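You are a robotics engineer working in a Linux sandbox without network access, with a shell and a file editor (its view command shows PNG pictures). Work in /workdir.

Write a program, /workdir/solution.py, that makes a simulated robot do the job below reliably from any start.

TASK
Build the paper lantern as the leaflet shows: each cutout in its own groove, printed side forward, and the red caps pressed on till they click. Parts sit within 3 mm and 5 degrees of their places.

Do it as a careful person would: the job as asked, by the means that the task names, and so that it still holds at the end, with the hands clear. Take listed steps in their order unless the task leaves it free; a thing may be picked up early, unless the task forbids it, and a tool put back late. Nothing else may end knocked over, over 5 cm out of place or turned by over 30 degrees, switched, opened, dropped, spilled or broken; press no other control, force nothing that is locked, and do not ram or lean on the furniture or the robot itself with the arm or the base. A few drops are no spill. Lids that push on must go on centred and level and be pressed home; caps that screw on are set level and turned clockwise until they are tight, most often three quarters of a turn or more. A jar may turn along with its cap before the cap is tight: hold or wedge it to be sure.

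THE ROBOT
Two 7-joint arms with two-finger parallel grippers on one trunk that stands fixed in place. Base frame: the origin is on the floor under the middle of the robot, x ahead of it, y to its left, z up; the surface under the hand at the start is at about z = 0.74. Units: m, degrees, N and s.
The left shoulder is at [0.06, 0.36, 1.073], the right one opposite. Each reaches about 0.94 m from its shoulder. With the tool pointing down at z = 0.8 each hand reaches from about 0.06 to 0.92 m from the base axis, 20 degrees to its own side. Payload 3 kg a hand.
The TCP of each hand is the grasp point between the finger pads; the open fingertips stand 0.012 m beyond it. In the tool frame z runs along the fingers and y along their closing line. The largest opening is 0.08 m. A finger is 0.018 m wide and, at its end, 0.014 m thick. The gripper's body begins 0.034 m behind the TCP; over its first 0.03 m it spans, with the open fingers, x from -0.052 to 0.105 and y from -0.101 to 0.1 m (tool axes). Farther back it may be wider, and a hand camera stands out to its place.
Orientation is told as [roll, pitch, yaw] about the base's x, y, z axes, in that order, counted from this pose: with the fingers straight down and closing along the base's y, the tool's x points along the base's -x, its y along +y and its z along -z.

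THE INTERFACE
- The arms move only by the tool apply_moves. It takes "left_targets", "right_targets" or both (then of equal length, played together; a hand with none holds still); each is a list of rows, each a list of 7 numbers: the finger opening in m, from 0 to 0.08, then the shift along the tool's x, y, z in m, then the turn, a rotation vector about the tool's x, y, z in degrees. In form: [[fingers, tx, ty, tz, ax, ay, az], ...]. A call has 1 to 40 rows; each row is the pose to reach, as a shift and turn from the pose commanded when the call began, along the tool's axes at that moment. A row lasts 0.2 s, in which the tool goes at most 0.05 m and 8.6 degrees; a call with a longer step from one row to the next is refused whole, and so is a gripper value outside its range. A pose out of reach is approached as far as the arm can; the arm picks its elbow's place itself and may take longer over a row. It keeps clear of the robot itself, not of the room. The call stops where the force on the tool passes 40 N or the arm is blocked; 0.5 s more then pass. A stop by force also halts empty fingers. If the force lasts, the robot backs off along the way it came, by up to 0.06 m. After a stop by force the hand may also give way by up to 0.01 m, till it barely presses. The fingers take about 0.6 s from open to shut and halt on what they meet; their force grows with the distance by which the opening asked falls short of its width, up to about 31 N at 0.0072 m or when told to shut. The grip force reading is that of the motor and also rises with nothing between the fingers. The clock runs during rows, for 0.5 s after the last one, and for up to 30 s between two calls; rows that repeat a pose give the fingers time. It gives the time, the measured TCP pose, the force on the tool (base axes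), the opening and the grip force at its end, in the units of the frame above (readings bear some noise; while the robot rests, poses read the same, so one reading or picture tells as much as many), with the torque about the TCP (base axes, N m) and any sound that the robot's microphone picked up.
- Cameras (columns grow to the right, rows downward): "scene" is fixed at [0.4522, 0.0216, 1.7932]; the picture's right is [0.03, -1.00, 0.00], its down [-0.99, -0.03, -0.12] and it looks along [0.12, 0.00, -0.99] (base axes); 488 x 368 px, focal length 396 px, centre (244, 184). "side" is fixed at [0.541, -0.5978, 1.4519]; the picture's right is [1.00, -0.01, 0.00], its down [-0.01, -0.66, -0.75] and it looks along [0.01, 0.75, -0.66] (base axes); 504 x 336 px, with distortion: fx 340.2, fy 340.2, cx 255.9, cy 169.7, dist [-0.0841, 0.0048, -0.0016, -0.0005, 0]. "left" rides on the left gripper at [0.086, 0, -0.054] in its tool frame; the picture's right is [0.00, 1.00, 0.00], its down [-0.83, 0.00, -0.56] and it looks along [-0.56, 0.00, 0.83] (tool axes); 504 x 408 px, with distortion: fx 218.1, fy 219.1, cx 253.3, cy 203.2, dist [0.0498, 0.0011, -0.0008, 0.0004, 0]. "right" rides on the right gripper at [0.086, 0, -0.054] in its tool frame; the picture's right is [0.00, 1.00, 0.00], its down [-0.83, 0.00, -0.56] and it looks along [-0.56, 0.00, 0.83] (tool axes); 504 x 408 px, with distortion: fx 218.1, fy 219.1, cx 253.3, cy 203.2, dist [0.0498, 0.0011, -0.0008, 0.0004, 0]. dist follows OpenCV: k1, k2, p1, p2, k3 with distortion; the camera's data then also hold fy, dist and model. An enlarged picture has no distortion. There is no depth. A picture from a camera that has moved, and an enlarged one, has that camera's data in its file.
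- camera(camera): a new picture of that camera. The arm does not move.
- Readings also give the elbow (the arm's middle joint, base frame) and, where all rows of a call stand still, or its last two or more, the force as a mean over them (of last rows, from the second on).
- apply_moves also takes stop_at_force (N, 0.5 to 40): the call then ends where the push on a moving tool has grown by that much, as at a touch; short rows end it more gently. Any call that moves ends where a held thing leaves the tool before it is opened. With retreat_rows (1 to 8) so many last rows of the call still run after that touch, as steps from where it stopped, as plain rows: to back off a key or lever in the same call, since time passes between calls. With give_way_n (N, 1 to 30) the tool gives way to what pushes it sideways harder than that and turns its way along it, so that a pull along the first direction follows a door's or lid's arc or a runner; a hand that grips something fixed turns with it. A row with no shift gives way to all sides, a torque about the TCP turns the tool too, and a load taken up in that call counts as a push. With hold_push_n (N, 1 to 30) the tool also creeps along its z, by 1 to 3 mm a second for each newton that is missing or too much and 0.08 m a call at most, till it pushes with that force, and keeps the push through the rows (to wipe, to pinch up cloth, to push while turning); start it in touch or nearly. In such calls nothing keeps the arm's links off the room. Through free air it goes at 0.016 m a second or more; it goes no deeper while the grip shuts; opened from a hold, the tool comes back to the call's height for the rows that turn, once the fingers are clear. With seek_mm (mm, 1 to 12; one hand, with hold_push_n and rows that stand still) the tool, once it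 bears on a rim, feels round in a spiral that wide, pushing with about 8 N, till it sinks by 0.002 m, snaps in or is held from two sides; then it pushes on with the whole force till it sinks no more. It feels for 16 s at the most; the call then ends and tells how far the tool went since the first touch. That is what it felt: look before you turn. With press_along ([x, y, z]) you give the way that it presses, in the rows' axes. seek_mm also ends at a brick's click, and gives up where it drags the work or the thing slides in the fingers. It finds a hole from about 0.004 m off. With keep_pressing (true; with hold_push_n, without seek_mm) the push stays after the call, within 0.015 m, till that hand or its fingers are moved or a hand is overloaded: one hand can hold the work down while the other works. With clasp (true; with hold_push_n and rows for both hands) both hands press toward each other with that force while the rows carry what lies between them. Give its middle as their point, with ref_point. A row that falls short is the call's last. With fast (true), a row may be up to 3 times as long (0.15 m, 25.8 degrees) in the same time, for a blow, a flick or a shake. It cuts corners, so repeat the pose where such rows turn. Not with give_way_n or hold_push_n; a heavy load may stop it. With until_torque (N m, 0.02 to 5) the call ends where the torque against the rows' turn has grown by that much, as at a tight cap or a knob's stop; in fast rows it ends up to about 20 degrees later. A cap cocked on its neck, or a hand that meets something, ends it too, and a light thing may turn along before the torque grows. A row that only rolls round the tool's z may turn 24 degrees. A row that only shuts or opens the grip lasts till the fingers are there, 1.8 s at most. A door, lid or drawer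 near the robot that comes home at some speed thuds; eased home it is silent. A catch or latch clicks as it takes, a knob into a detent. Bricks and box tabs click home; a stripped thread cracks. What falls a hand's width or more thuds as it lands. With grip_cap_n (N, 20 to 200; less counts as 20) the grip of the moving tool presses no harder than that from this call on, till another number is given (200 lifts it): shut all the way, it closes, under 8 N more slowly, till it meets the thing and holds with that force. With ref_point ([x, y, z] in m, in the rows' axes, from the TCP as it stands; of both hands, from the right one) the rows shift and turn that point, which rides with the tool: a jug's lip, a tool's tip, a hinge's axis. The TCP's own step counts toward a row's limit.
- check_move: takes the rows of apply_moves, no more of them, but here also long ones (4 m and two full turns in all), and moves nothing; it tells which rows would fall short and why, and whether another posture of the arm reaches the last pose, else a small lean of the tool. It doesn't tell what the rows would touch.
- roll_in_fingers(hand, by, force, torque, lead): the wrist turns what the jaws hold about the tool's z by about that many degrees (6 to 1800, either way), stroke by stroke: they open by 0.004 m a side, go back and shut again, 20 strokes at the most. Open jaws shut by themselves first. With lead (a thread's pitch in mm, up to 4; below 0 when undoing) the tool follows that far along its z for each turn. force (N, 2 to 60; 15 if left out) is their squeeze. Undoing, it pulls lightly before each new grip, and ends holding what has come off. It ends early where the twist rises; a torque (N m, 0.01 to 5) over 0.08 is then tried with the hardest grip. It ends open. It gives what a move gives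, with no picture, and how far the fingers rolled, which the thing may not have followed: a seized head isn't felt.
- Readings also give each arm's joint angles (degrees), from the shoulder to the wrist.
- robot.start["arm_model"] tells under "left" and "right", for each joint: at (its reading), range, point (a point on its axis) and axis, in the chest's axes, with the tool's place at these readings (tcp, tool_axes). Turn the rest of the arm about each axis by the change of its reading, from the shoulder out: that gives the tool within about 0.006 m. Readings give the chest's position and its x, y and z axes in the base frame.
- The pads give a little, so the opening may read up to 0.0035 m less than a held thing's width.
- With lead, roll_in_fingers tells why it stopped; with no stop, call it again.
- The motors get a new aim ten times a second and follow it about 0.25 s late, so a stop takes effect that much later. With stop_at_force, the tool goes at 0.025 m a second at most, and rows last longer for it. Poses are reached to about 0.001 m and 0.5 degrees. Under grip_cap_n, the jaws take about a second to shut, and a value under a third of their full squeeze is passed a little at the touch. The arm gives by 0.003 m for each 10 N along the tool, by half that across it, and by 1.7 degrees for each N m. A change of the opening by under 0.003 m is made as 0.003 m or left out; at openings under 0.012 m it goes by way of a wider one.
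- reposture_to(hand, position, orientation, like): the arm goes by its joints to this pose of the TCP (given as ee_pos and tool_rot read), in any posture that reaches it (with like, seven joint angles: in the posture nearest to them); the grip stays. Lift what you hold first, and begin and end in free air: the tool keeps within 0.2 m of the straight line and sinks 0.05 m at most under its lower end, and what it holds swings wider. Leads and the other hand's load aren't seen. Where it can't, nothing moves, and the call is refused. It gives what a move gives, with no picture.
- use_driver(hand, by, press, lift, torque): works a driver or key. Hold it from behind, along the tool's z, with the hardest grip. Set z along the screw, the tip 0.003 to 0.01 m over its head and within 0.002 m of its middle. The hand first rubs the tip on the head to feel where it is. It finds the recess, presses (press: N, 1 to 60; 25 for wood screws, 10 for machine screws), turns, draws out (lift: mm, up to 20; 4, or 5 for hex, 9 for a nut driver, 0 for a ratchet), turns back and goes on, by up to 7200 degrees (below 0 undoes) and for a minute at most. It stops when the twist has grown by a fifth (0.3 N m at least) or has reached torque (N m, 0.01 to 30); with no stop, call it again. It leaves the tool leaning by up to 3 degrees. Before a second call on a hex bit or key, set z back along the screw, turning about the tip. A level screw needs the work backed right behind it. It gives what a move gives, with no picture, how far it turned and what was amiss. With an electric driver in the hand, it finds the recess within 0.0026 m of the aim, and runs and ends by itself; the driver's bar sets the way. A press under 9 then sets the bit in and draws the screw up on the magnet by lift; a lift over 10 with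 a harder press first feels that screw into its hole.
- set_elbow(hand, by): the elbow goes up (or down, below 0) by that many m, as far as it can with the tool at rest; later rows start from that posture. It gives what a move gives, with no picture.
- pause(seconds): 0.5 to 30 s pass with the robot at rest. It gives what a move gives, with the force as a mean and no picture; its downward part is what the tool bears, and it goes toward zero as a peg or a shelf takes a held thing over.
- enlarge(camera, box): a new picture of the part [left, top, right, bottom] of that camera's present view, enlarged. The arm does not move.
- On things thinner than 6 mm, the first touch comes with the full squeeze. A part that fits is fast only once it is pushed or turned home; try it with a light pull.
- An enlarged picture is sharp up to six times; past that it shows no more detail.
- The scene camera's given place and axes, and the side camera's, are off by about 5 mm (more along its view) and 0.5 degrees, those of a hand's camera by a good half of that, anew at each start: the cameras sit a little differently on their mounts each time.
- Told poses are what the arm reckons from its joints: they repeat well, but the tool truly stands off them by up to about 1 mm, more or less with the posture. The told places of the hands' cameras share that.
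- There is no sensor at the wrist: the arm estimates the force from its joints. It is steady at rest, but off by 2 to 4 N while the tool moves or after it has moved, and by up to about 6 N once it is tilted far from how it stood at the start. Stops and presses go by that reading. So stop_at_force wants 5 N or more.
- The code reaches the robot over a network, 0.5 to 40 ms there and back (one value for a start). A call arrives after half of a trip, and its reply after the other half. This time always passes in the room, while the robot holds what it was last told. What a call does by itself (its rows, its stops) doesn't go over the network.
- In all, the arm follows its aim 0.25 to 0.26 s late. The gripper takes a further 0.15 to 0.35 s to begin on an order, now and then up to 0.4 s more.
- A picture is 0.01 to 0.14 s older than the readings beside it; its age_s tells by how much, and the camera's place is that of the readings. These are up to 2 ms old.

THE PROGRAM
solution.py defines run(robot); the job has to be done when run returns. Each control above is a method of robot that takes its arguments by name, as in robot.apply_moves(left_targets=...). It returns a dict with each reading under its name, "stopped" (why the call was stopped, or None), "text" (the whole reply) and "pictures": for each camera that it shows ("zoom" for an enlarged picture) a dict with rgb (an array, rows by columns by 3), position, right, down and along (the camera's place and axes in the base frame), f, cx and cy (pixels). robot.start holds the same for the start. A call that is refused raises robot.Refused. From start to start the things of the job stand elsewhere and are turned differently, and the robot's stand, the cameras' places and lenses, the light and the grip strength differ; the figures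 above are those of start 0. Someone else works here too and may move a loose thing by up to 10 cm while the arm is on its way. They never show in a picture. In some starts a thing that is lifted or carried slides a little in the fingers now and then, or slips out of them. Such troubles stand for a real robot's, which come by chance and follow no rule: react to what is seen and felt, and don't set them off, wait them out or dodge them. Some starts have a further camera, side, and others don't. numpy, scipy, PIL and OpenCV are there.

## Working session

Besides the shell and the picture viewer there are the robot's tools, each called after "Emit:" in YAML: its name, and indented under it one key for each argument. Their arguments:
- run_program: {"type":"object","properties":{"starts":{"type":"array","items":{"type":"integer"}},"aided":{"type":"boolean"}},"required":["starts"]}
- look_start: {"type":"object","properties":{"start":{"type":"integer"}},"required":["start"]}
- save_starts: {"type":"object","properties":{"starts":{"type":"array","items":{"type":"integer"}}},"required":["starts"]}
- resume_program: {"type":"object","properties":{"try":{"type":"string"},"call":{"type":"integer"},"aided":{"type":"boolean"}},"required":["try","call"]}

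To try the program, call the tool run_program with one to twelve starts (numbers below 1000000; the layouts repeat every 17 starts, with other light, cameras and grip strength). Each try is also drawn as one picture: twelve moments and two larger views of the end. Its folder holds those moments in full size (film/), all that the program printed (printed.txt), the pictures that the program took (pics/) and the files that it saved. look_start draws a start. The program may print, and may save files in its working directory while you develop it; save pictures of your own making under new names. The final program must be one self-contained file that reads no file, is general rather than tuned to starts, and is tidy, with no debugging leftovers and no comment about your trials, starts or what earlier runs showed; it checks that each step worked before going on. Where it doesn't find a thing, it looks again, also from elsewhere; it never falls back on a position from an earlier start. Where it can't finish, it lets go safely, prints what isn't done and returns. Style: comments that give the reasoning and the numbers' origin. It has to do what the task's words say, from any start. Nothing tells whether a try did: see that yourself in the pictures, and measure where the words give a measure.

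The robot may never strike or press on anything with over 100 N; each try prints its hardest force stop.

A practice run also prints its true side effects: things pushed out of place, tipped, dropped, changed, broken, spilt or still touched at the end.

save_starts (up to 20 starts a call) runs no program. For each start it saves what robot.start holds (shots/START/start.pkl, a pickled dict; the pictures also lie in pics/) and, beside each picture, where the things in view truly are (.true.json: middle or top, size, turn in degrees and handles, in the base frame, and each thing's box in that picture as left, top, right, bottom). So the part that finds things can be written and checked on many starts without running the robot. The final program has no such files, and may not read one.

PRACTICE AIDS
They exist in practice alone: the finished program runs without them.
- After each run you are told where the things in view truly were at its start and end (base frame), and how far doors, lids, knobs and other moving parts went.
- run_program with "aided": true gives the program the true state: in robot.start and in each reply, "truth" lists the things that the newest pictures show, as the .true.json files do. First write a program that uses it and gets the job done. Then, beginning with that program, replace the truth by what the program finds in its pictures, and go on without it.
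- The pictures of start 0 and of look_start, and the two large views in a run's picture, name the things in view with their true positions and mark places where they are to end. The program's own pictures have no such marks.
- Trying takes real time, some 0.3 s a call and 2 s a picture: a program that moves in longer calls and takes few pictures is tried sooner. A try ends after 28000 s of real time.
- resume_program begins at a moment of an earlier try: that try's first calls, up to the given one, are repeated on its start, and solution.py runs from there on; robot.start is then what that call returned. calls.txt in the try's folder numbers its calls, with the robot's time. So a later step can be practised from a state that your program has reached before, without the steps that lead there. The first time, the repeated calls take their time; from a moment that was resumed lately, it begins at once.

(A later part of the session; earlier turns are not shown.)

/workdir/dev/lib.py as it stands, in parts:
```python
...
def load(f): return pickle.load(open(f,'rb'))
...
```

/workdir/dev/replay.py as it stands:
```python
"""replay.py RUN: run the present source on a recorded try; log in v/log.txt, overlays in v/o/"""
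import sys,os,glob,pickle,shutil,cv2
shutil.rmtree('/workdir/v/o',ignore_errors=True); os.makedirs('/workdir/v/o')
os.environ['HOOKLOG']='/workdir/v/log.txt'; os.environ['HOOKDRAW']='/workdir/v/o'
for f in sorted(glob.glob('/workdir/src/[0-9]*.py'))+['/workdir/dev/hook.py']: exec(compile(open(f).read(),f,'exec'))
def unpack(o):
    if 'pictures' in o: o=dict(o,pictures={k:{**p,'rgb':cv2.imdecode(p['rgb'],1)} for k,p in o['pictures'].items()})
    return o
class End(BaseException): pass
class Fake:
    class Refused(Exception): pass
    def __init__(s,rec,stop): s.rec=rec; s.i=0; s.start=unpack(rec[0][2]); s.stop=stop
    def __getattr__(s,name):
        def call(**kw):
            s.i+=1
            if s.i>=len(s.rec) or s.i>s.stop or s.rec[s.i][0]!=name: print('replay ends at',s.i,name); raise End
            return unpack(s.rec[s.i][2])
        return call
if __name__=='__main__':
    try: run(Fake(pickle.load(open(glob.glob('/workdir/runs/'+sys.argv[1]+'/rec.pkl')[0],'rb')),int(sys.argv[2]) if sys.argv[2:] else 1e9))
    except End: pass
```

```bash
cd /workdir && cat src/30_vision.py
```

```text
# ----------------------------------------------------------------------------------------------
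# Pictures, and fitting shapes to their edges
# ----------------------------------------------------------------------------------------------

# Where a hand's camera is told to sit (tool axes); its x is the picture's right, its z the view.
MOUNT = pose((0.086, 0.0, -0.05405), turn((0, -34.22, 0)) @ turn((0, 0, 90)))


class Body:
    """A shape with a pose: in the base frame, or in the tool frame of the hand that holds it.

    `slack` says how far a fit may move it from `prior`: three shifts (mm) and three turns
    (degrees) along its own axes."""

    def __init__(self, shape, T, slack=None, hand=None, name=""):
        self.shape, self.T, self.hand, self.name = shape, T, hand, name
        self.prior, self.slack = T, slack
        self.support = self.seen = 0.0
        self.colour = None

    @property
    def middle(self):
        return apply(self.T, self.shape.bounds.mean(0))

    def loosen(self, slack, T=None):
        self.T = self.prior = self.T if T is None else T
        self.slack = slack
        return self

    def nudge(self, step):
        self.T = self.T @ pose(step[:3], turn(np.degrees(step[3:])))


class View:
    """An undistorted picture with its camera. For a hand's camera, `mount` is a Body in the tool frame."""

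    def __init__(self, picture, mount=None, blockers=()):
        self.rgb = np.asarray(picture["rgb"])[..., :3]
        self.smooth = cv2.GaussianBlur(self.rgb.astype(np.float32), (0, 0), 0.7)
        self.f, self.centre = float(picture["f"]), np.array([picture["cx"], picture["cy"]], float)
        self.size = np.array(self.rgb.shape[1::-1])
        axes = np.column_stack([picture[k] for k in ("right", "down", "along")])
        told = pose(picture["position"], Rotation.from_matrix(axes).as_matrix())
        self.mount, self.blockers, self.tensors = mount, list(blockers), {}
        # The told pose of the tool is a Body too, so that a fit can allow for its small errors.
        self.carrier = Body(None, told @ inverse(MOUNT) if mount else told)

    @property
    def camera(self):
        return self.carrier.T @ self.mount.T if self.mount else self.carrier.T

    def place(self, body):
        """A body's pose in the base frame when the picture was taken."""
        return self.carrier.T @ body.T if body.hand else body.T

    def project(self, points):
        """Pixels and depths of points in the base frame."""
        local = apply(inverse(self.camera), points)
        depth = np.maximum(local[..., 2], 1e-3)
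        return local[..., :2] / depth[..., None] * self.f + self.centre, depth

    def lines_of_sight(self):
        """For every other row and column, the point (base frame) that lies 2 m deep behind the pixel."""
        flat = (np.stack(np.meshgrid(*(np.arange(0, n, 2) for n in self.size)), -1) - self.centre) / self.f
        return apply(self.camera, 2 * np.dstack([flat, np.ones(flat.shape[:2])]))

    def edge_tensor(self, blur_px):
        """Direction and (saturated) strength of the colour edges, spread over so many pixels."""
        if blur_px not in self.tensors:
            gx, gy = (cv2.Sobel(self.smooth, cv2.CV_32F, *d) / 8 for d in ((1, 0), (0, 1)))
            tensor = np.dstack([(gx * gx).sum(2), (gx * gy).sum(2), (gy * gy).sum(2)])
            tensor /= tensor[..., :1] + tensor[..., 2:] + 10.0 ** 2
            self.tensors[blur_px] = cv2.GaussianBlur(tensor, (0, 0), blur_px)
        return self.tensors[blur_px]

    def inside(self, pixels, margin=3):
        return np.all((pixels > margin) & (pixels < self.size - 1 - margin), -1)

    def visible(self, points, others=(), grow=1.0 * MM, own=None):
        """Which points (of the body `own`) lie in the picture, behind neither the hand nor other bodies."""
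        shown = self.inside(self.project(points)[0])
        for body in dict.fromkeys(b for b in [*self.blockers, *others] if b is not own):
            into = inverse(self.place(body))
            shown[shown] = ~body.shape.hides(apply(into, self.camera[:3, 3]), apply(into, points[shown]), grow)
        return shown


def sample(image, pixels):
    """Bilinear look-up at an array of (column, row)."""
    flat = pixels.reshape(-1, 2).astype(np.float32)
    count = len(flat)
    flat = np.resize(flat, (count // 1024 + 1, 1024, 2))
    values = cv2.remap(image, flat, None, cv2.INTER_LINEAR, borderMode=cv2.BORDER_REPLICATE)
    return values.reshape((-1,) + image.shape[2:])[:count].reshape(pixels.shape[:-1] + image.shape[2:])


class Outline:
    """The points on a body's edges that a view should show, and where it does show edges near them."""

    def __init__(self, view, body, others, spacing_px=7.0, grow=1.0 * MM):
        self.view, self.body = view, body
        T, shape = view.place(body), body.shape
        points, edge = shape.outline(apply(inverse(T), view.camera[:3, 3]), spacing_px / view.f)
        shown = view.visible(apply(T, points), others, grow, body)
        self.points, self.edge = points[shown], edge[shown]
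        self.tangents = unit(shape.b[self.edge] - shape.a[self.edge])

    def in_picture(self):
        T = self.view.place(self.body)
        pixels, depth = self.view.project(apply(T, self.points))
        ahead = self.view.project(apply(T, self.points + 1e-4 * self.tangents))[0]
        along = unit(ahead - pixels)
        return pixels, depth, along, along[:, ::-1] * (1, -1)

    def measure(self, reach):
        """Look across each point, up to `reach` (m; 2.5 px at least), for a step in colour."""
        pixels, depth, along, self.normals = self.in_picture()
        span = np.clip(reach * self.view.f / depth, 2.5, 40)
        steps = np.arange(-np.ceil(span.max()) - 2, np.ceil(span.max()) + 2.1, 0.5)
        grid = pixels[:, None] + steps[:, None] * self.normals[:, None]
        profile = sum(sample(self.view.smooth, grid + k * along[:, None]) for k in (-2, -1, 0, 1, 2)) / 5
        slope = np.linalg.norm(profile[:, 2:] - profile[:, :-2], axis=2)    # levels per pixel
        left, mid, right, steps = slope[:, :-2], slope[:, 1:-1], slope[:, 2:], steps[2:-2]
        peak = (mid >= left) & (mid > right) & (np.abs(steps) <= span[:, None])
        merit = peak * np.sqrt(np.minimum(mid, 40)) * np.exp(-0.7 * (steps / span[:, None]) ** 2)
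        i, j = np.arange(len(pixels)), merit.argmax(1)
        bend = np.minimum(left[i, j] - 2 * mid[i, j] + right[i, j], -1e-6)
        offset = steps[j] + 0.25 * np.clip((left[i, j] - right[i, j]) / bend, -1, 1)
        self.found = pixels + offset[:, None] * self.normals
        # Grain alone gives slopes of up to about 2 levels a pixel; from 8 on an edge is beyond doubt.
        self.quality = np.clip((mid[i, j] - 2) / 6, 0, 1) * peak[i, j]
        # Points on one edge share their errors, so a long edge counts as no more than four.
        self.share = np.minimum(1, 4 / np.bincount(self.edge)[self.edge])

    def residuals(self):
        """Distances (m) from the edges found, their noise, the points, and d(distance)/d(point)."""
        view = self.view
        points = apply(view.place(self.body), self.points)
        pixels, depth = view.project(points)
        slant = np.sum(self.normals * (pixels - view.centre), 1) / view.f
        gradient = np.c_[self.normals, -slant] @ view.camera[:3, :3].T
        scale = depth / view.f
        noise = np.hypot(0.4 * scale, 0.12 * MM)    # 0.4 px in the picture, 0.12 mm in the shapes
        return np.sum(self.normals * (pixels - self.found), 1) * scale, noise, points, gradient


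def solve(outlines, free, reach):
    """One robust Gauss-Newton step on the poses of the free bodies."""
    column = {id(b): slice(6 * i, 6 * i + 6) for i, b in enumerate(free)}
    H, g = np.zeros((6 * len(free),) * 2), np.zeros(6 * len(free))
    for body in free:
        slack = np.r_[np.array(body.slack[:3]) * MM, np.radians(body.slack[3:])]
        off = inverse(body.prior) @ body.T
        H[column[id(body)], column[id(body)]] += np.diag(slack ** -2)
        g[column[id(body)]] += np.r_[off[:3, 3], np.radians(rotvec(off))] / slack ** 2
    for o in outlines:
        r, noise, points, gradient = o.residuals()
        movers = [(o.body, o.view.place(o.body), 1), (o.view.mount, o.view.camera, -1)]
        if not o.body.hand:
            movers.append((o.view.carrier, o.view.carrier.T, -1))
        J = np.zeros((len(r), len(g)))
        for body, T, sign in movers:
            if id(body) in column:
                J[:, column[id(body)]] = sign * np.c_[gradient @ T[:3, :3],
                                                      np.cross(points - T[:3, 3], gradient) @ T[:3, :3]]
        weight = o.quality * o.share / noise ** 2 / (1 + (r / np.maximum(2 * noise, reach / 2)) ** 2) ** 2
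        H += J.T @ (J * weight[:, None])
        g += J.T @ (weight * r)
    step = -np.linalg.solve(H, g)
    for body in free:
        body.nudge(step[column[id(body)]])


def fit(views, bodies, others=(), reaches=(4, 2, 1, 0.5), also_free=()):
    """Move the bodies onto the edges in the views, looking ever less far (mm).

    Each body's `support` is then the part of its visible outline that lies on an edge."""
    free = [b for b in [*bodies, *also_free] if b.slack is not None]
    outlines = []
    for reach in np.array(reaches) * MM:
        outlines = [Outline(v, b, [*bodies, *others], grow=min(reach, 1.5 * MM)) for v in views for b in bodies]
        outlines = [o for o in outlines if len(o.points)]
        for o in outlines:
            o.measure(reach)
        for _ in range(3):
            solve(outlines, free, reach)
    for body in bodies:
        hits = [np.zeros(0)]
        for o in outlines:
            if o.body is body:
                r, noise = o.residuals()[:2]
                hits.append((np.abs(r) < 2.5 * noise) & (o.quality > 0.15))
        hits = np.concatenate(hits)
        body.seen, body.support = len(hits), hits.sum() / max(len(hits), 1)
    return outlines


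def edge_scores(view, body, moves, blur, others=()):
    """How well the body's outline lies on edges after each of many small moves (4 x 4, its own axes)."""
    outline = Outline(view, body, others, spacing_px=10.0)
    if len(outline.points) < 8:
        return np.zeros(len(moves))
    _, depth, _, normals = outline.in_picture()
    nx, ny = normals.T
    blur_px = max(1.0, round(2 * blur * MM * view.f / np.median(depth)) / 2)
    placed = view.place(body) @ moves
    pixels = view.project(outline.points @ placed[:, :3, :3].transpose(0, 2, 1) + placed[:, None, :3, 3])[0]
    xx, xy, yy = np.moveaxis(sample(view.edge_tensor(blur_px), pixels), -1, 0)
    across = xx * nx * nx + 2 * xy * nx * ny + yy * ny * ny
    # An edge along the outline counts for it, one across it (clutter) against it.
    # Long edges count with the root of their length, so that short ones are heard too.
    weight = np.bincount(outline.edge)[outline.edge] ** -0.5
    return ((1.5 * across - 0.5 * (xx + yy)) * view.inside(pixels)) @ weight / weight.sum()


def grid_moves(x=(0,), y=(0,), z=(0,), about_x=(0,), about_y=(0,), about_z=(0,)):
    """All combinations of these shifts (mm) and turns (degrees), as poses."""
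    grid = np.array(list(itertools.product(x, y, z, about_x, about_y, about_z)), float)
    moves = turns_about(Rotation.from_rotvec(grid[:, 3:], degrees=True), np.zeros(3))
    moves[:, :3, 3] += grid[:, :3] * MM
    return moves


def spread(limit, step):
    return np.arange(-round(limit / step), round(limit / step) + 1) * step


def snap(views, body, moves, blur, others=()):
    """Make the one of these moves after which the body fits the views best, give or take `blur` mm."""
    scores = sum(edge_scores(v, body, moves, blur, others) for v in views)
    body.T = body.T @ moves[scores.argmax()]
    return scores.max() / len(views)
```

```bash
cd /workdir && python dev/replay.py 040_start129 60 ; grep -n -E "fit |look|survey|examine" v/log.txt | cut -c1-200 | head -90
```

```text
replay ends at 61 enlarge
1:  0   0.0 survey
10: 12  22.8   fit [12] frame 0.96/550 moved [-0.2 -0.8 -0.8][-0.5 0.3 0.2] at [663.1 119.3 741.2] -89.8 tilt 0.6
14: 19  32.3   fit [14] frame 0.92/684 moved [-0.2 -1.3 1.2][-0.6 0.1 -0.0] at [663.8 119.5 741.2] -89.8 tilt 0.6
15: 19  32.3   fit [16] frame 0.94/714 moved [-1.5 -0.1 1.2][-0.3 0.4 0.1] at [663.0 118.8 741.2] -89.8 tilt 0.5
16: 19  32.3   fit [18] frame 0.96/615 moved [0.8 -0.4 1.4][-0.1 -0.4 0.1] at [662.7 120.5 741.4] -89.7 tilt 0.4
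17: 19  32.3   fit [14, 16, 18, 19]  0.93/2511 moved [-0.2 -0.0 1.2][0.0 0.0 -0.1] at [662.6 119.9 747.4] -89.9 tilt 0.1
18: 19  32.3   fit [14, 16, 18, 19]  1.00/34 moved [0.0 0.0 0.0][0.0 0.0 0.0] at [0.0 0.0 0.0] 0.0 tilt 180.0
23: 27  48.5   fit [22] frame 0.90/620 moved [1.2 -0.2 1.8][0.1 -0.2 -0.3] at [664.9 119.2 745.8] -90.1 tilt 0.3
24: 27  48.5   fit [24] frame 0.89/693 moved [0.2 -0.2 -0.2][-0.3 -0.2 -0.3] at [661.9 117.1 745.8] -90.1 tilt 0.4
25: 27  48.5   fit [26] frame 0.91/662 moved [-0.8 0.2 -0.6][0.3 0.1 -0.3] at [664.2 122.2 745.4] -90.1 tilt 0.3
26: 27  48.5   fit [22, 24, 26, 27]  0.90/2492 moved [-0.0 -0.2 0.0][-0.0 -0.0 0.1] at [662.0 120.0 747.4] -89.9 tilt 0.1
27: 27  48.5   fit [22, 24, 26, 27]  0.89/36 moved [0.0 0.0 0.0][0.0 0.0 0.0] at [0.0 0.0 0.0] 0.0 tilt 180.0
29: 27  48.5   fit [3, 6, 9] mat 0.90/241 moved [0.3 -0.6 -2.4][0.0 -0.1 0.1] at [738.6 120.3 737.6] 90.1 tilt 0.1
31: 29  55.9   fit [29] stand 0.74/92 moved [-0.4 0.8 0.4][-0.0 0.0 0.0] at [804.8 -99.6 748.4] -90.0 tilt 0.0
32: 29  55.9   fit [29] card 0.99/131 moved [-0.3 1.2 -0.5][0.3 0.1 0.1] at [745.2 -99.7 753.5] -89.9 tilt 0.1
33: 29  55.9   fit [29] card 0.73/98 moved [-0.3 1.0 -1.1][-0.3 0.1 0.2] at [785.0 -99.7 752.9] -89.8 tilt 0.3
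34: 29  55.9   fit [29] card 0.62/88 moved [-0.5 1.4 -1.2][0.1 -0.0 -0.3] at [825.3 -99.5 752.8] -90.3 tilt 0.3
35: 29  55.9   fit [29] card 0.40/80 moved [-1.9 -0.0 0.1][0.3 -0.0 -0.2] at [863.9 -98.1 754.1] -90.2 tilt 4.3
36: 29  55.9   fit [29] stand 0.75/92 moved [-0.4 0.8 0.4][-0.0 0.1 0.0] at [784.8 -99.6 748.4] -90.0 tilt 0.1
37: 29  55.9   fit [29] card 0.99/131 moved [-0.3 1.2 -0.5][0.3 0.1 0.1] at [745.2 -99.7 753.5] -89.9 tilt 0.1
38: 29  55.9   fit [29] card 0.73/98 moved [-0.3 1.0 -1.1][-0.3 0.1 0.2] at [785.0 -99.7 752.9] -89.8 tilt 0.3
39: 29  55.9   fit [29] card 0.62/88 moved [-0.5 1.4 -1.2][0.1 -0.0 -0.3] at [825.3 -99.5 752.8] -90.3 tilt 0.3
43: 33  63.2   fit [33] stand 0.96/72 moved [0.1 -0.0 0.3][-0.0 0.0 -0.1] at [804.0 339.9 748.3] -90.1 tilt 0.1
44: 33  63.2   fit [33] card 1.00/128 moved [0.1 0.2 -0.5][-0.1 0.1 0.0] at [744.2 339.9 753.5] -90.0 tilt 0.1
45: 33  63.2   fit [33] card 1.00/100 moved [0.1 -0.0 -0.4][-0.2 0.0 -0.1] at [784.0 339.9 753.6] -90.1 tilt 2.2
46: 33  63.2   fit [33] card 1.00/86 moved [0.1 0.1 -0.8][-0.6 0.0 -0.0] at [824.1 339.9 753.2] -90.0 tilt 0.2
47: 33  63.2   fit [33] card 0.99/80 moved [0.2 0.4 -0.2][0.1 0.1 -0.0] at [864.4 339.8 753.8] -90.0 tilt 0.5
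49: 35  66.6   fit [35] stand 0.91/33 moved [1.7 1.4 0.3][-0.0 0.1 -2.0] at [802.1 11.5 748.3] -87.5 tilt 0.1
50: 35  66.6   fit [35] card 0.44/128 moved [0.1 -1.4 0.7][-0.3 -0.1 -0.7] at [739.3 8.2 754.7] -86.2 tilt 0.1
51: 35  66.6   fit [35] card 0.45/99 moved [-1.8 -0.3 -0.3][-0.2 0.1 -1.0] at [780.2 13.4 753.7] -86.5 tilt 0.2
52: 35  66.6   fit [35] card 0.40/88 moved [0.2 -0.2 0.2][-0.2 0.0 -0.3] at [820.3 14.5 754.2] -85.8 tilt 0.2
53: 35  66.6   fit [35] card 0.30/79 moved [-0.5 -0.3 -1.2][-0.1 -0.0 -0.1] at [860.1 18.4 752.8] -85.6 tilt 3.1
54: 35  66.6   fit [35] stand 0.43/70 moved [0.7 -2.6 1.0][-0.2 0.1 0.0] at [831.3 25.2 749.0] -90.0 tilt 0.2
55: 35  66.6   fit [35] card 0.71/120 moved [-0.7 0.8 0.1][0.4 -0.2 -0.3] at [794.7 26.6 754.1] -90.3 tilt 0.4
56: 35  66.6   fit [35] card 0.33/85 moved [1.5 -0.5 -0.1][-0.1 -0.1 0.7] at [833.5 24.4 753.9] -89.3 tilt 0.5
57: 35  66.6   fit [35] card 0.23/53 moved [-0.7 -0.2 -0.1][-0.2 0.0 -0.1] at [873.7 26.6 753.9] -90.1 tilt 4.2
59: 37  70.5   fit [37] stand 0.35/82 moved [3.7 -1.0 -0.7][0.1 -0.0 -1.2] at [612.0 348.8 747.3] -152.7 tilt 0.1
60: 37  70.5   fit [37] card 0.34/151 moved [0.1 -0.5 0.1][-0.4 0.1 -0.6] at [586.8 402.8 754.1] -152.1 tilt 0.5
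61: 37  70.5   fit [37] card 0.36/101 moved [0.6 -0.2 -0.4][-0.5 -0.0 0.7] at [605.6 367.1 753.6] -150.8 tilt 3.7
62: 37  70.5   fit [37] card 0.39/87 moved [-0.6 -0.0 0.8][0.7 0.1 -1.2] at [625.8 332.4 754.8] -152.7 tilt 1.1
63: 37  70.5   fit [37] card 0.28/80 moved [-0.6 0.1 1.0][-0.2 -0.0 -0.6] at [644.9 297.1 755.0] -152.1 tilt 1.0
64: 37  70.5   fit [37] stand 0.42/83 moved [1.0 -0.3 -0.3][0.1 0.0 -0.3] at [603.0 368.1 747.7] -151.8 tilt 0.1
65: 37  70.5   fit [37] card 0.46/132 moved [0.4 -0.8 -1.2][-1.0 0.0 0.1] at [584.2 404.1 752.8] -151.4 tilt 4.6
66: 37  70.5   fit [37] card 0.37/100 moved [-0.8 0.2 -0.3][-0.6 -0.0 0.0] at [604.8 368.5 753.6] -151.5 tilt 4.6
67: 37  70.5   fit [37] card 0.45/88 moved [0.2 -0.2 0.5][0.4 0.0 -0.2] at [622.8 333.2 754.5] -151.7 tilt 0.4
69: 39  74.2   fit [39] stand 0.03/86 moved [0.4 0.1 -0.0][-0.0 0.0 -0.0] at [544.3 76.5 748.0] -90.0 tilt 0.0
70: 39  74.2   fit [39] card 0.39/152 moved [1.5 -0.3 0.6][0.3 0.1 -0.0] at [483.9 75.4 754.6] -90.0 tilt 0.3
71: 39  74.2   fit [39] card 0.41/102 moved [-0.4 -0.5 1.7][0.3 0.1 -0.2] at [523.7 77.3 755.7] -90.2 tilt 0.3
72: 39  74.2   fit [39] card 0.54/89 moved [-0.4 -0.2 1.6][1.0 0.1 -0.4] at [564.1 77.3 755.7] -90.4 tilt 0.6
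73: 39  74.2   fit [39] card 0.45/77 moved [-0.2 -0.1 -0.6][-0.3 -0.0 -0.4] at [604.1 77.1 753.4] -90.4 tilt 3.3
74: 39  74.2   fit [39] stand 0.07/89 moved [-1.1 0.8 0.3][-0.0 -0.0 1.5] at [527.0 78.9 748.3] -88.5 tilt 0.0
75: 39  74.2   fit [39] card 0.46/129 moved [-1.1 -1.4 -0.4][-0.9 -0.0 -0.2] at [484.8 79.0 753.5] -90.2 tilt 0.3
76: 39  74.2   fit [39] card 0.41/102 moved [0.7 -0.8 1.6][0.6 0.1 0.1] at [525.4 77.2 755.6] -89.9 tilt 1.4
77: 39  74.2   fit [39] card 0.61/89 moved [-0.5 -0.3 1.8][1.1 0.1 -0.9] at [565.9 78.4 755.8] -90.9 tilt 0.3
78: 39  74.2 examine roof
80: 41  78.2   fit [41] roof 0.72/472 moved [0.1 0.0 2.4][-3.5 0.0 -0.0] at [566.3 348.5 742.3] 25.9 tilt 1.9
82: 43  81.4   fit [41, 43] roof 0.85/930 moved [0.1 -0.1 3.1][-2.4 -1.7 0.1] at [566.3 348.4 745.4] 26.0 tilt 4.0
83: 43  81.4   fit [41, 43] roof 0.95/952 moved [-0.1 -0.2 -0.2][0.2 0.2 -0.1] at [566.4 348.2 745.2] 25.9 tilt 3.7
84: 43  81.4 examine tealight
86: 45  85.4   fit [45] tealight 0.83/65 moved [0.6 3.0 5.9][7.9 -2.7 -0.0] at [640.6 -71.0 748.7] 0.6 tilt 8.5
88: 47  88.3   fit [45, 47] tealight 0.96/127 moved [-0.8 1.5 -0.8][7.6 2.9 -0.0] at [639.9 -69.6 747.7] 0.3 tilt 0.5
89: 47  88.3   fit [45, 47] tealight 1.00/181 moved [0.1 0.1 0.2][0.5 -0.2 -0.0] at [640.0 -69.5 747.9] 0.3 tilt 0.1
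90: 47  88.3 examine tealight
92: 49  91.3   fit [49] tealight 1.00/89 moved [-0.0 1.1 3.2][0.0 -0.0 -0.0] at [472.0 -48.9 739.2] -0.0 tilt 0.0
94: 51  94.3   fit [49, 51] tealight 0.96/181 moved [-0.1 0.1 0.8][0.0 -0.0 -0.0] at [471.9 -48.8 740.1] -0.0 tilt 0.1
95: 51  94.3   fit [49, 51] tealight 1.00/181 moved [-0.3 -0.4 -0.5][-0.0 0.0 -0.0] at [471.5 -49.2 739.6] -0.0 tilt 0.1
96: 51  94.3 examine cap
100: 55 102.5   fit [55] cap 0.46/35 moved [-0.1 -0.3 1.0][1.5 -1.1 0.0] at [837.2 -40.0 749.0] -0.0 tilt 1.8
101: 55 102.5 examine cap
103: 57 105.0   fit [57] cap 1.00/54 moved [-0.3 -0.6 1.8][1.0 -0.4 0.0] at [735.6 -268.1 749.8] -0.0 tilt 1.1
105: 59 107.7   fit [57, 59] cap 1.00/92 moved [0.3 0.5 -2.0][-0.9 0.5 0.0] at [736.0 -267.6 747.7] 0.0 tilt 0.2
106: 59 107.7   fit [57, 59] cap 1.00/94 moved [-0.1 0.0 0.2][0.1 -0.1 0.0] at [735.9 -267.6 747.9] 0.0 tilt 0.2
107: 59 107.7 examine cap
117:    self.finder.survey()
122:  File "/workdir/src/55_finder.py", line 40, in survey
129:    if self.examine(part):
134:  File "/workdir/src/55_finder.py", line 297, in examine
135:    first = bench.look_at(part, 20, distance=0.24)
136:  File "/workdir/src/50_bench.py", line 98, in look_at
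137:    return hand.look(corners, margin=14)
139:  File "/workdir/src/40_arm.py", line 211, in look
```

```bash
cd /workdir && ls v/o | head -40; python - <<'E'
import cv2,numpy as np,pickle
rec=pickle.load(open('/workdir/runs/040_start129/rec.pkl','rb'))
ims=[]
for i in (29,33):
    p=list(rec[i][2]['pictures'].values())[0]
    im=cv2.imdecode(p['rgb'],1)[...,::-1]
    print(im.shape)
    ims.append(cv2.resize(im,(800,int(800*im.shape[0]/im.shape[1]))))
h=max(i.shape[0] for i in ims)
ims=[np.pad(i,((0,h-i.shape[0]),(0,0),(0,0))) for i in ims]
cv2.imwrite('/workdir/v/a.jpg',np.hstack(ims))
E
```

```text
003.jpg
006.jpg
009.jpg
012.jpg
014.jpg
016.jpg
018.jpg
019.jpg
022.jpg
024.jpg
026.jpg
027.jpg
029.jpg
033.jpg
035.jpg
037.jpg
039.jpg
041.jpg
043.jpg
045.jpg
047.jpg
049.jpg
051.jpg
055.jpg
057.jpg
059.jpg
(408, 504, 3)
(408, 504, 3)
```

View /workdir/v/a.jpg

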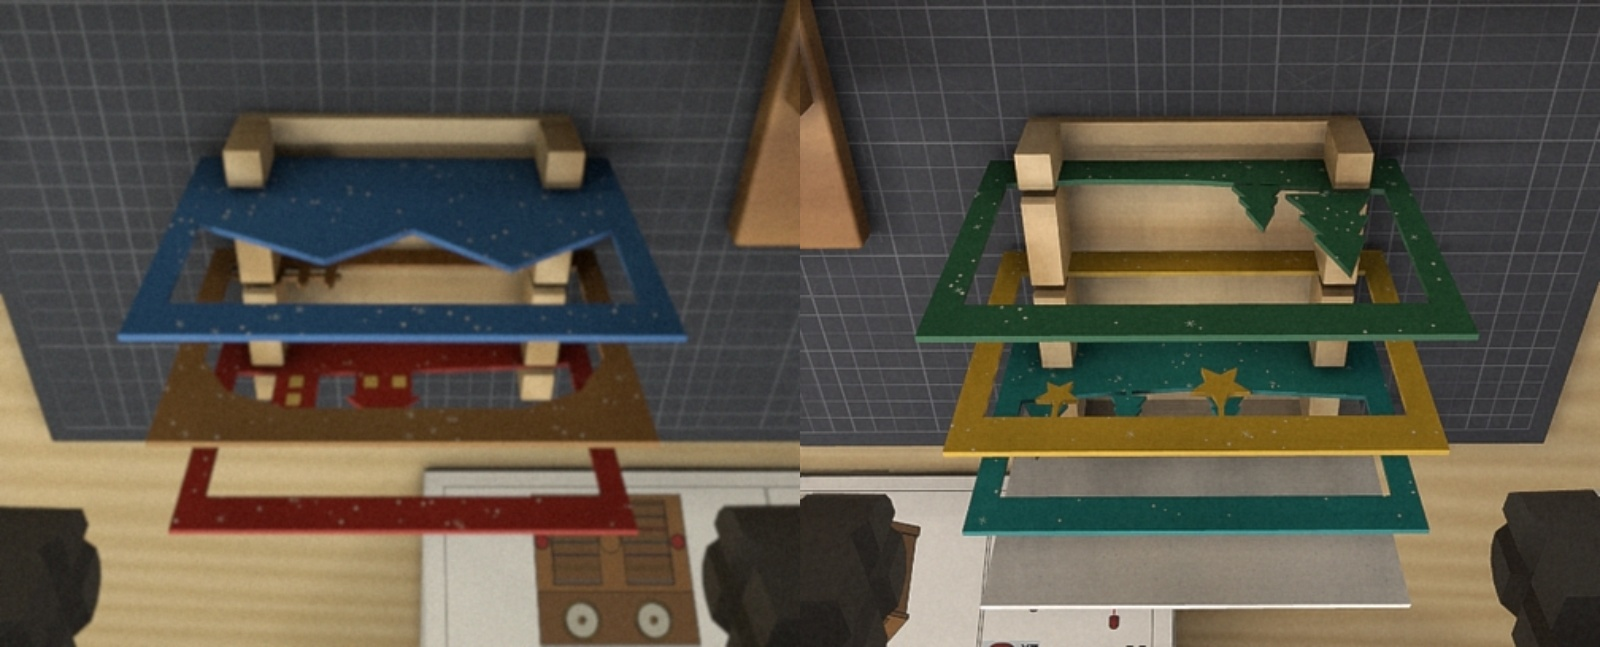

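View /workdir/v/o/029.jpg

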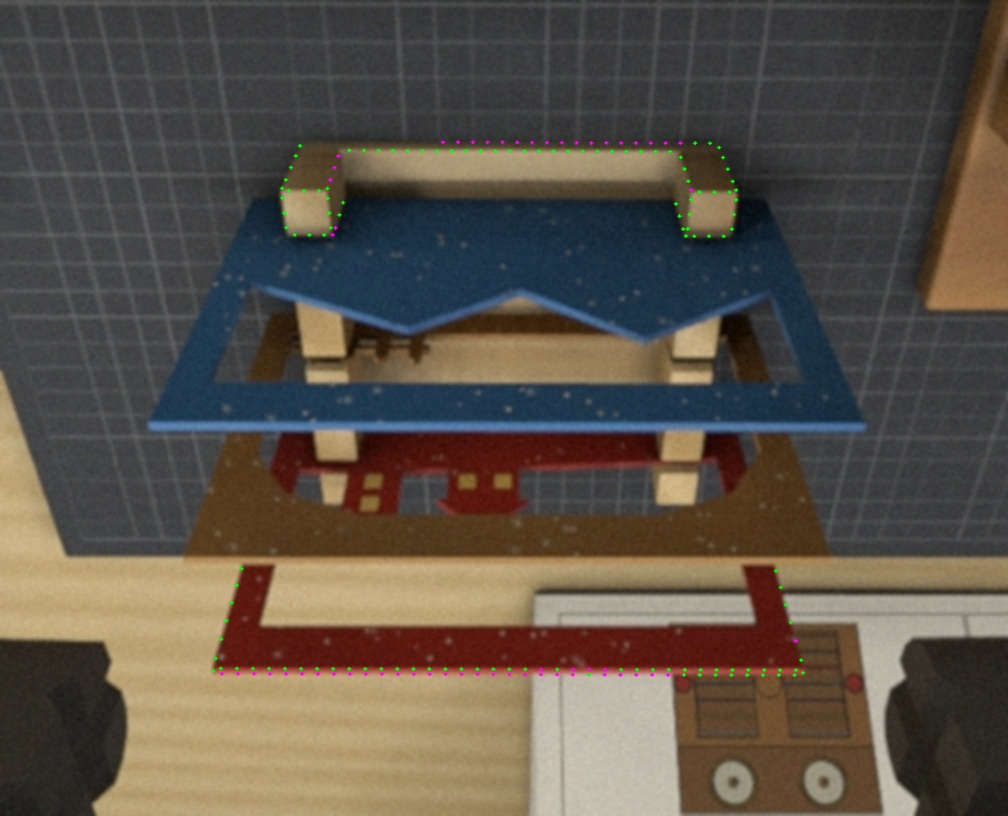

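```bash
cd /workdir && python dev/replay.py 040_start128 36 ; grep -n -E "roof" v/log.txt | cut -c1-200 | head -20; grep -n -E "roof" runs/040_start128/log.txt | cut -c1-160 | head -40;  python - <<'E'
import cv2,numpy as np,pickle,glob
ims=[cv2.imread(f'/workdir/v/o/{i:03d}.jpg') for i in (32,34) if glob.glob(f'/workdir/v/o/{i:03d}.jpg')]
print([i.shape for i in ims])
ims=[cv2.resize(im,(800,int(800*im.shape[0]/im.shape[1]))) for im in ims]
h=max(i.shape[0] for i in ims)
ims=[np.pad(i,((0,h-i.shape[0]),(0,0),(0,0))) for i in ims]
cv2.imwrite('/workdir/v/a.jpg',np.hstack(ims))
E
```

```text
replay ends at 37 apply_moves
45: 30  57.5 examine roof
47: 32  61.2   fit [32] roof 0.65/278 moved [-0.1 -1.1 -1.1][-2.3 -0.5 0.5] at [502.0 378.0 738.7] 105.4 tilt 3.1
49: 34  64.4   fit [32, 34] roof 0.56/640 moved [0.1 -0.0 1.4][-2.8 0.1 -0.2] at [502.1 378.0 740.2] 105.2 tilt 2.7
50: 34  64.4   fit [32, 34] roof 0.61/696 moved [-0.0 -0.9 -0.8][-1.9 -0.3 0.5] at [502.5 378.1 739.4] 105.3 tilt 4.1
51: 34  64.4 examine roof
53: 36  67.5   fit [36] roof 0.39/293 moved [0.7 0.5 0.9][1.8 -1.7 0.6] at [509.3 350.9 736.9] 105.2 tilt 4.4
45: 30  57.5 examine roof
47: 32  61.2   fit [32] roof 0.65/278 moved [-0.1 -1.1 -1.1][-2.3 -0.5 0.5] at [502.0 378.0 738.7] 105.4 tilt 3.1
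49: 34  64.4   fit [32, 34] roof 0.56/640 moved [0.1 -0.0 1.4][-2.8 0.1 -0.2] at [502.1 378.0 740.2] 105.2 tilt 2.7
50: 34  64.4   fit [32, 34] roof 0.61/696 moved [-0.0 -0.9 -0.8][-1.9 -0.3 0.5] at [502.5 378.1 739.4] 105.3 tilt 4.1
51: 34  64.4 examine roof
53: 36  67.5   fit [36] roof 0.39/293 moved [0.7 0.5 0.9][1.8 -1.7 0.6] at [509.3 350.9 736.9] 105.2 tilt 4.4
83: 58 106.0 examine roof
85: 60 109.9   fit [60] roof 0.65/317 moved [0.1 0.7 0.0][2.0 0.4 -0.4] at [503.1 378.6 739.9] 106.1 tilt 4.2
87: 62 113.1   fit [60, 62] roof 0.61/679 moved [-0.1 0.5 0.5][-1.2 1.0 -0.5] at [502.6 378.3 740.3] 105.5 tilt 4.1
88: 62 113.1   fit [60, 62] roof 0.62/703 moved [-0.1 -0.7 -0.7][-0.2 0.0 0.7] at [502.4 378.2 739.6] 105.4 tilt 4.2
89: 62 113.1 examine roof
91: 64 116.2   fit [64] roof 0.37/273 moved [0.6 0.2 0.1][-0.1 -1.6 0.5] at [509.6 350.8 736.1] 105.5 tilt 2.4
92: 64 116.2 examine roof
96: 68 123.4   fit [68] roof 0.50/451 moved [0.0 0.3 -1.0][-0.5 -0.1 0.4] at [754.6 -213.7 751.0] 0.0 tilt 4.8
97: 68 123.4 examine roof
101: 72 130.6   fit [72] roof 0.26/356 moved [1.1 1.0 2.7][-0.8 -0.7 0.8] at [500.1 431.8 747.1] 106.1 tilt 5.7
105: 76 137.0 examine roof
108: 79 143.8   fit [79] roof 0.65/318 moved [0.1 0.9 -0.1][2.1 0.1 -0.6] at [502.9 378.5 739.8] 106.2 tilt 4.4
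110: 81 147.1   fit [79, 81] roof 0.58/674 moved [-0.1 0.5 0.5][-1.1 1.4 -0.6] at [502.5 378.2 740.2] 105.5 tilt 3.9
111: 81 147.1   fit [79, 81] roof 0.61/715 moved [0.1 -0.9 -0.4][-0.6 -0.1 0.6] at [502.4 378.3 739.8] 105.3 tilt 4.4
112: 81 147.1 examine roof
114: 83 150.2   fit [83] roof 0.34/305 moved [1.2 -0.2 1.2][-0.9 -1.5 0.4] at [509.3 351.4 737.1] 105.4 tilt 2.6
115: 83 150.2 examine roof
119: 87 157.4   fit [87] roof 0.53/228 moved [-0.5 0.5 -0.6][1.5 -0.1 0.1] at [753.9 -202.4 744.0] -1.0 tilt 5.8
120: 87 157.4 examine roof
124: 91 164.6   fit [91] roof 0.22/340 moved [-0.2 -0.2 0.1][-0.7 -0.4 0.1] at [501.5 428.5 744.1] 103.1 tilt 5.5
126: 93 168.1 examine roof
128: 95 172.1   fit [95] roof 0.67/278 moved [-0.1 -1.2 -0.5][-1.6 -0.9 0.7] at [501.7 377.9 739.4] 105.3 tilt 3.8
130: 97 175.4   fit [95, 97] roof 0.57/647 moved [0.1 -0.4 1.1][-3.6 0.7 -0.2] at [502.0 378.1 740.6] 105.2 tilt 2.6
131: 97 175.4   fit [95, 97] roof 0.66/742 moved [-0.1 -0.7 0.9][-1.9 0.8 0.4] at [502.3 378.0 741.4] 105.1 tilt 3.5
539:341 575.0 plan roof left grasp [0.0 0.0 22.1] lean 8 width 26 odd False tool tilt 5 cpu 0.1
543:344 580.3   fit [344] roof 0.90/503 moved [0.8 0.2 0.6][-0.9 2.4 -0.7] at [502.9 378.4 744.1] 105.7 tilt 4.1
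545:346 586.2   fit [346] roof 0.87/381 moved [0.1 0.0 -0.1][-0.1 0.2 -0.1] at [503.0 377.9 744.0] 105.6 tilt 4.2
546:346 586.2   fit [344, 346] roof 0.91/891 moved [0.0 0.0 0.0][0.1 0.0 -0.0] at [503.0 377.9 744.0] 105.6 tilt 4.2
556:353 597.4   fit [353] roof 0.84/369 moved [-0.0 -0.1 0.1][0.1 0.0 0.0] at [-0.0 -0.1 1.6] 0.0 tilt 179.9
560:356 599.6   fit [356] roof 0.88/369 moved [-0.0 -0.1 0.1][0.1 0.0 0.0] at [-0.0 -0.1 1.6] 0.0 tilt 179.9
569:363 606.6   fit [362] roof 0.84/449 moved [0.1 -0.1 -0.3][-0.0 -0.1 0.0] at [585.3 92.9 865.1] -18.9 tilt 0.1
570:363 606.6 seated roof True cpu 0.5
[(816, 1008, 3), (816, 1008, 3)]
```

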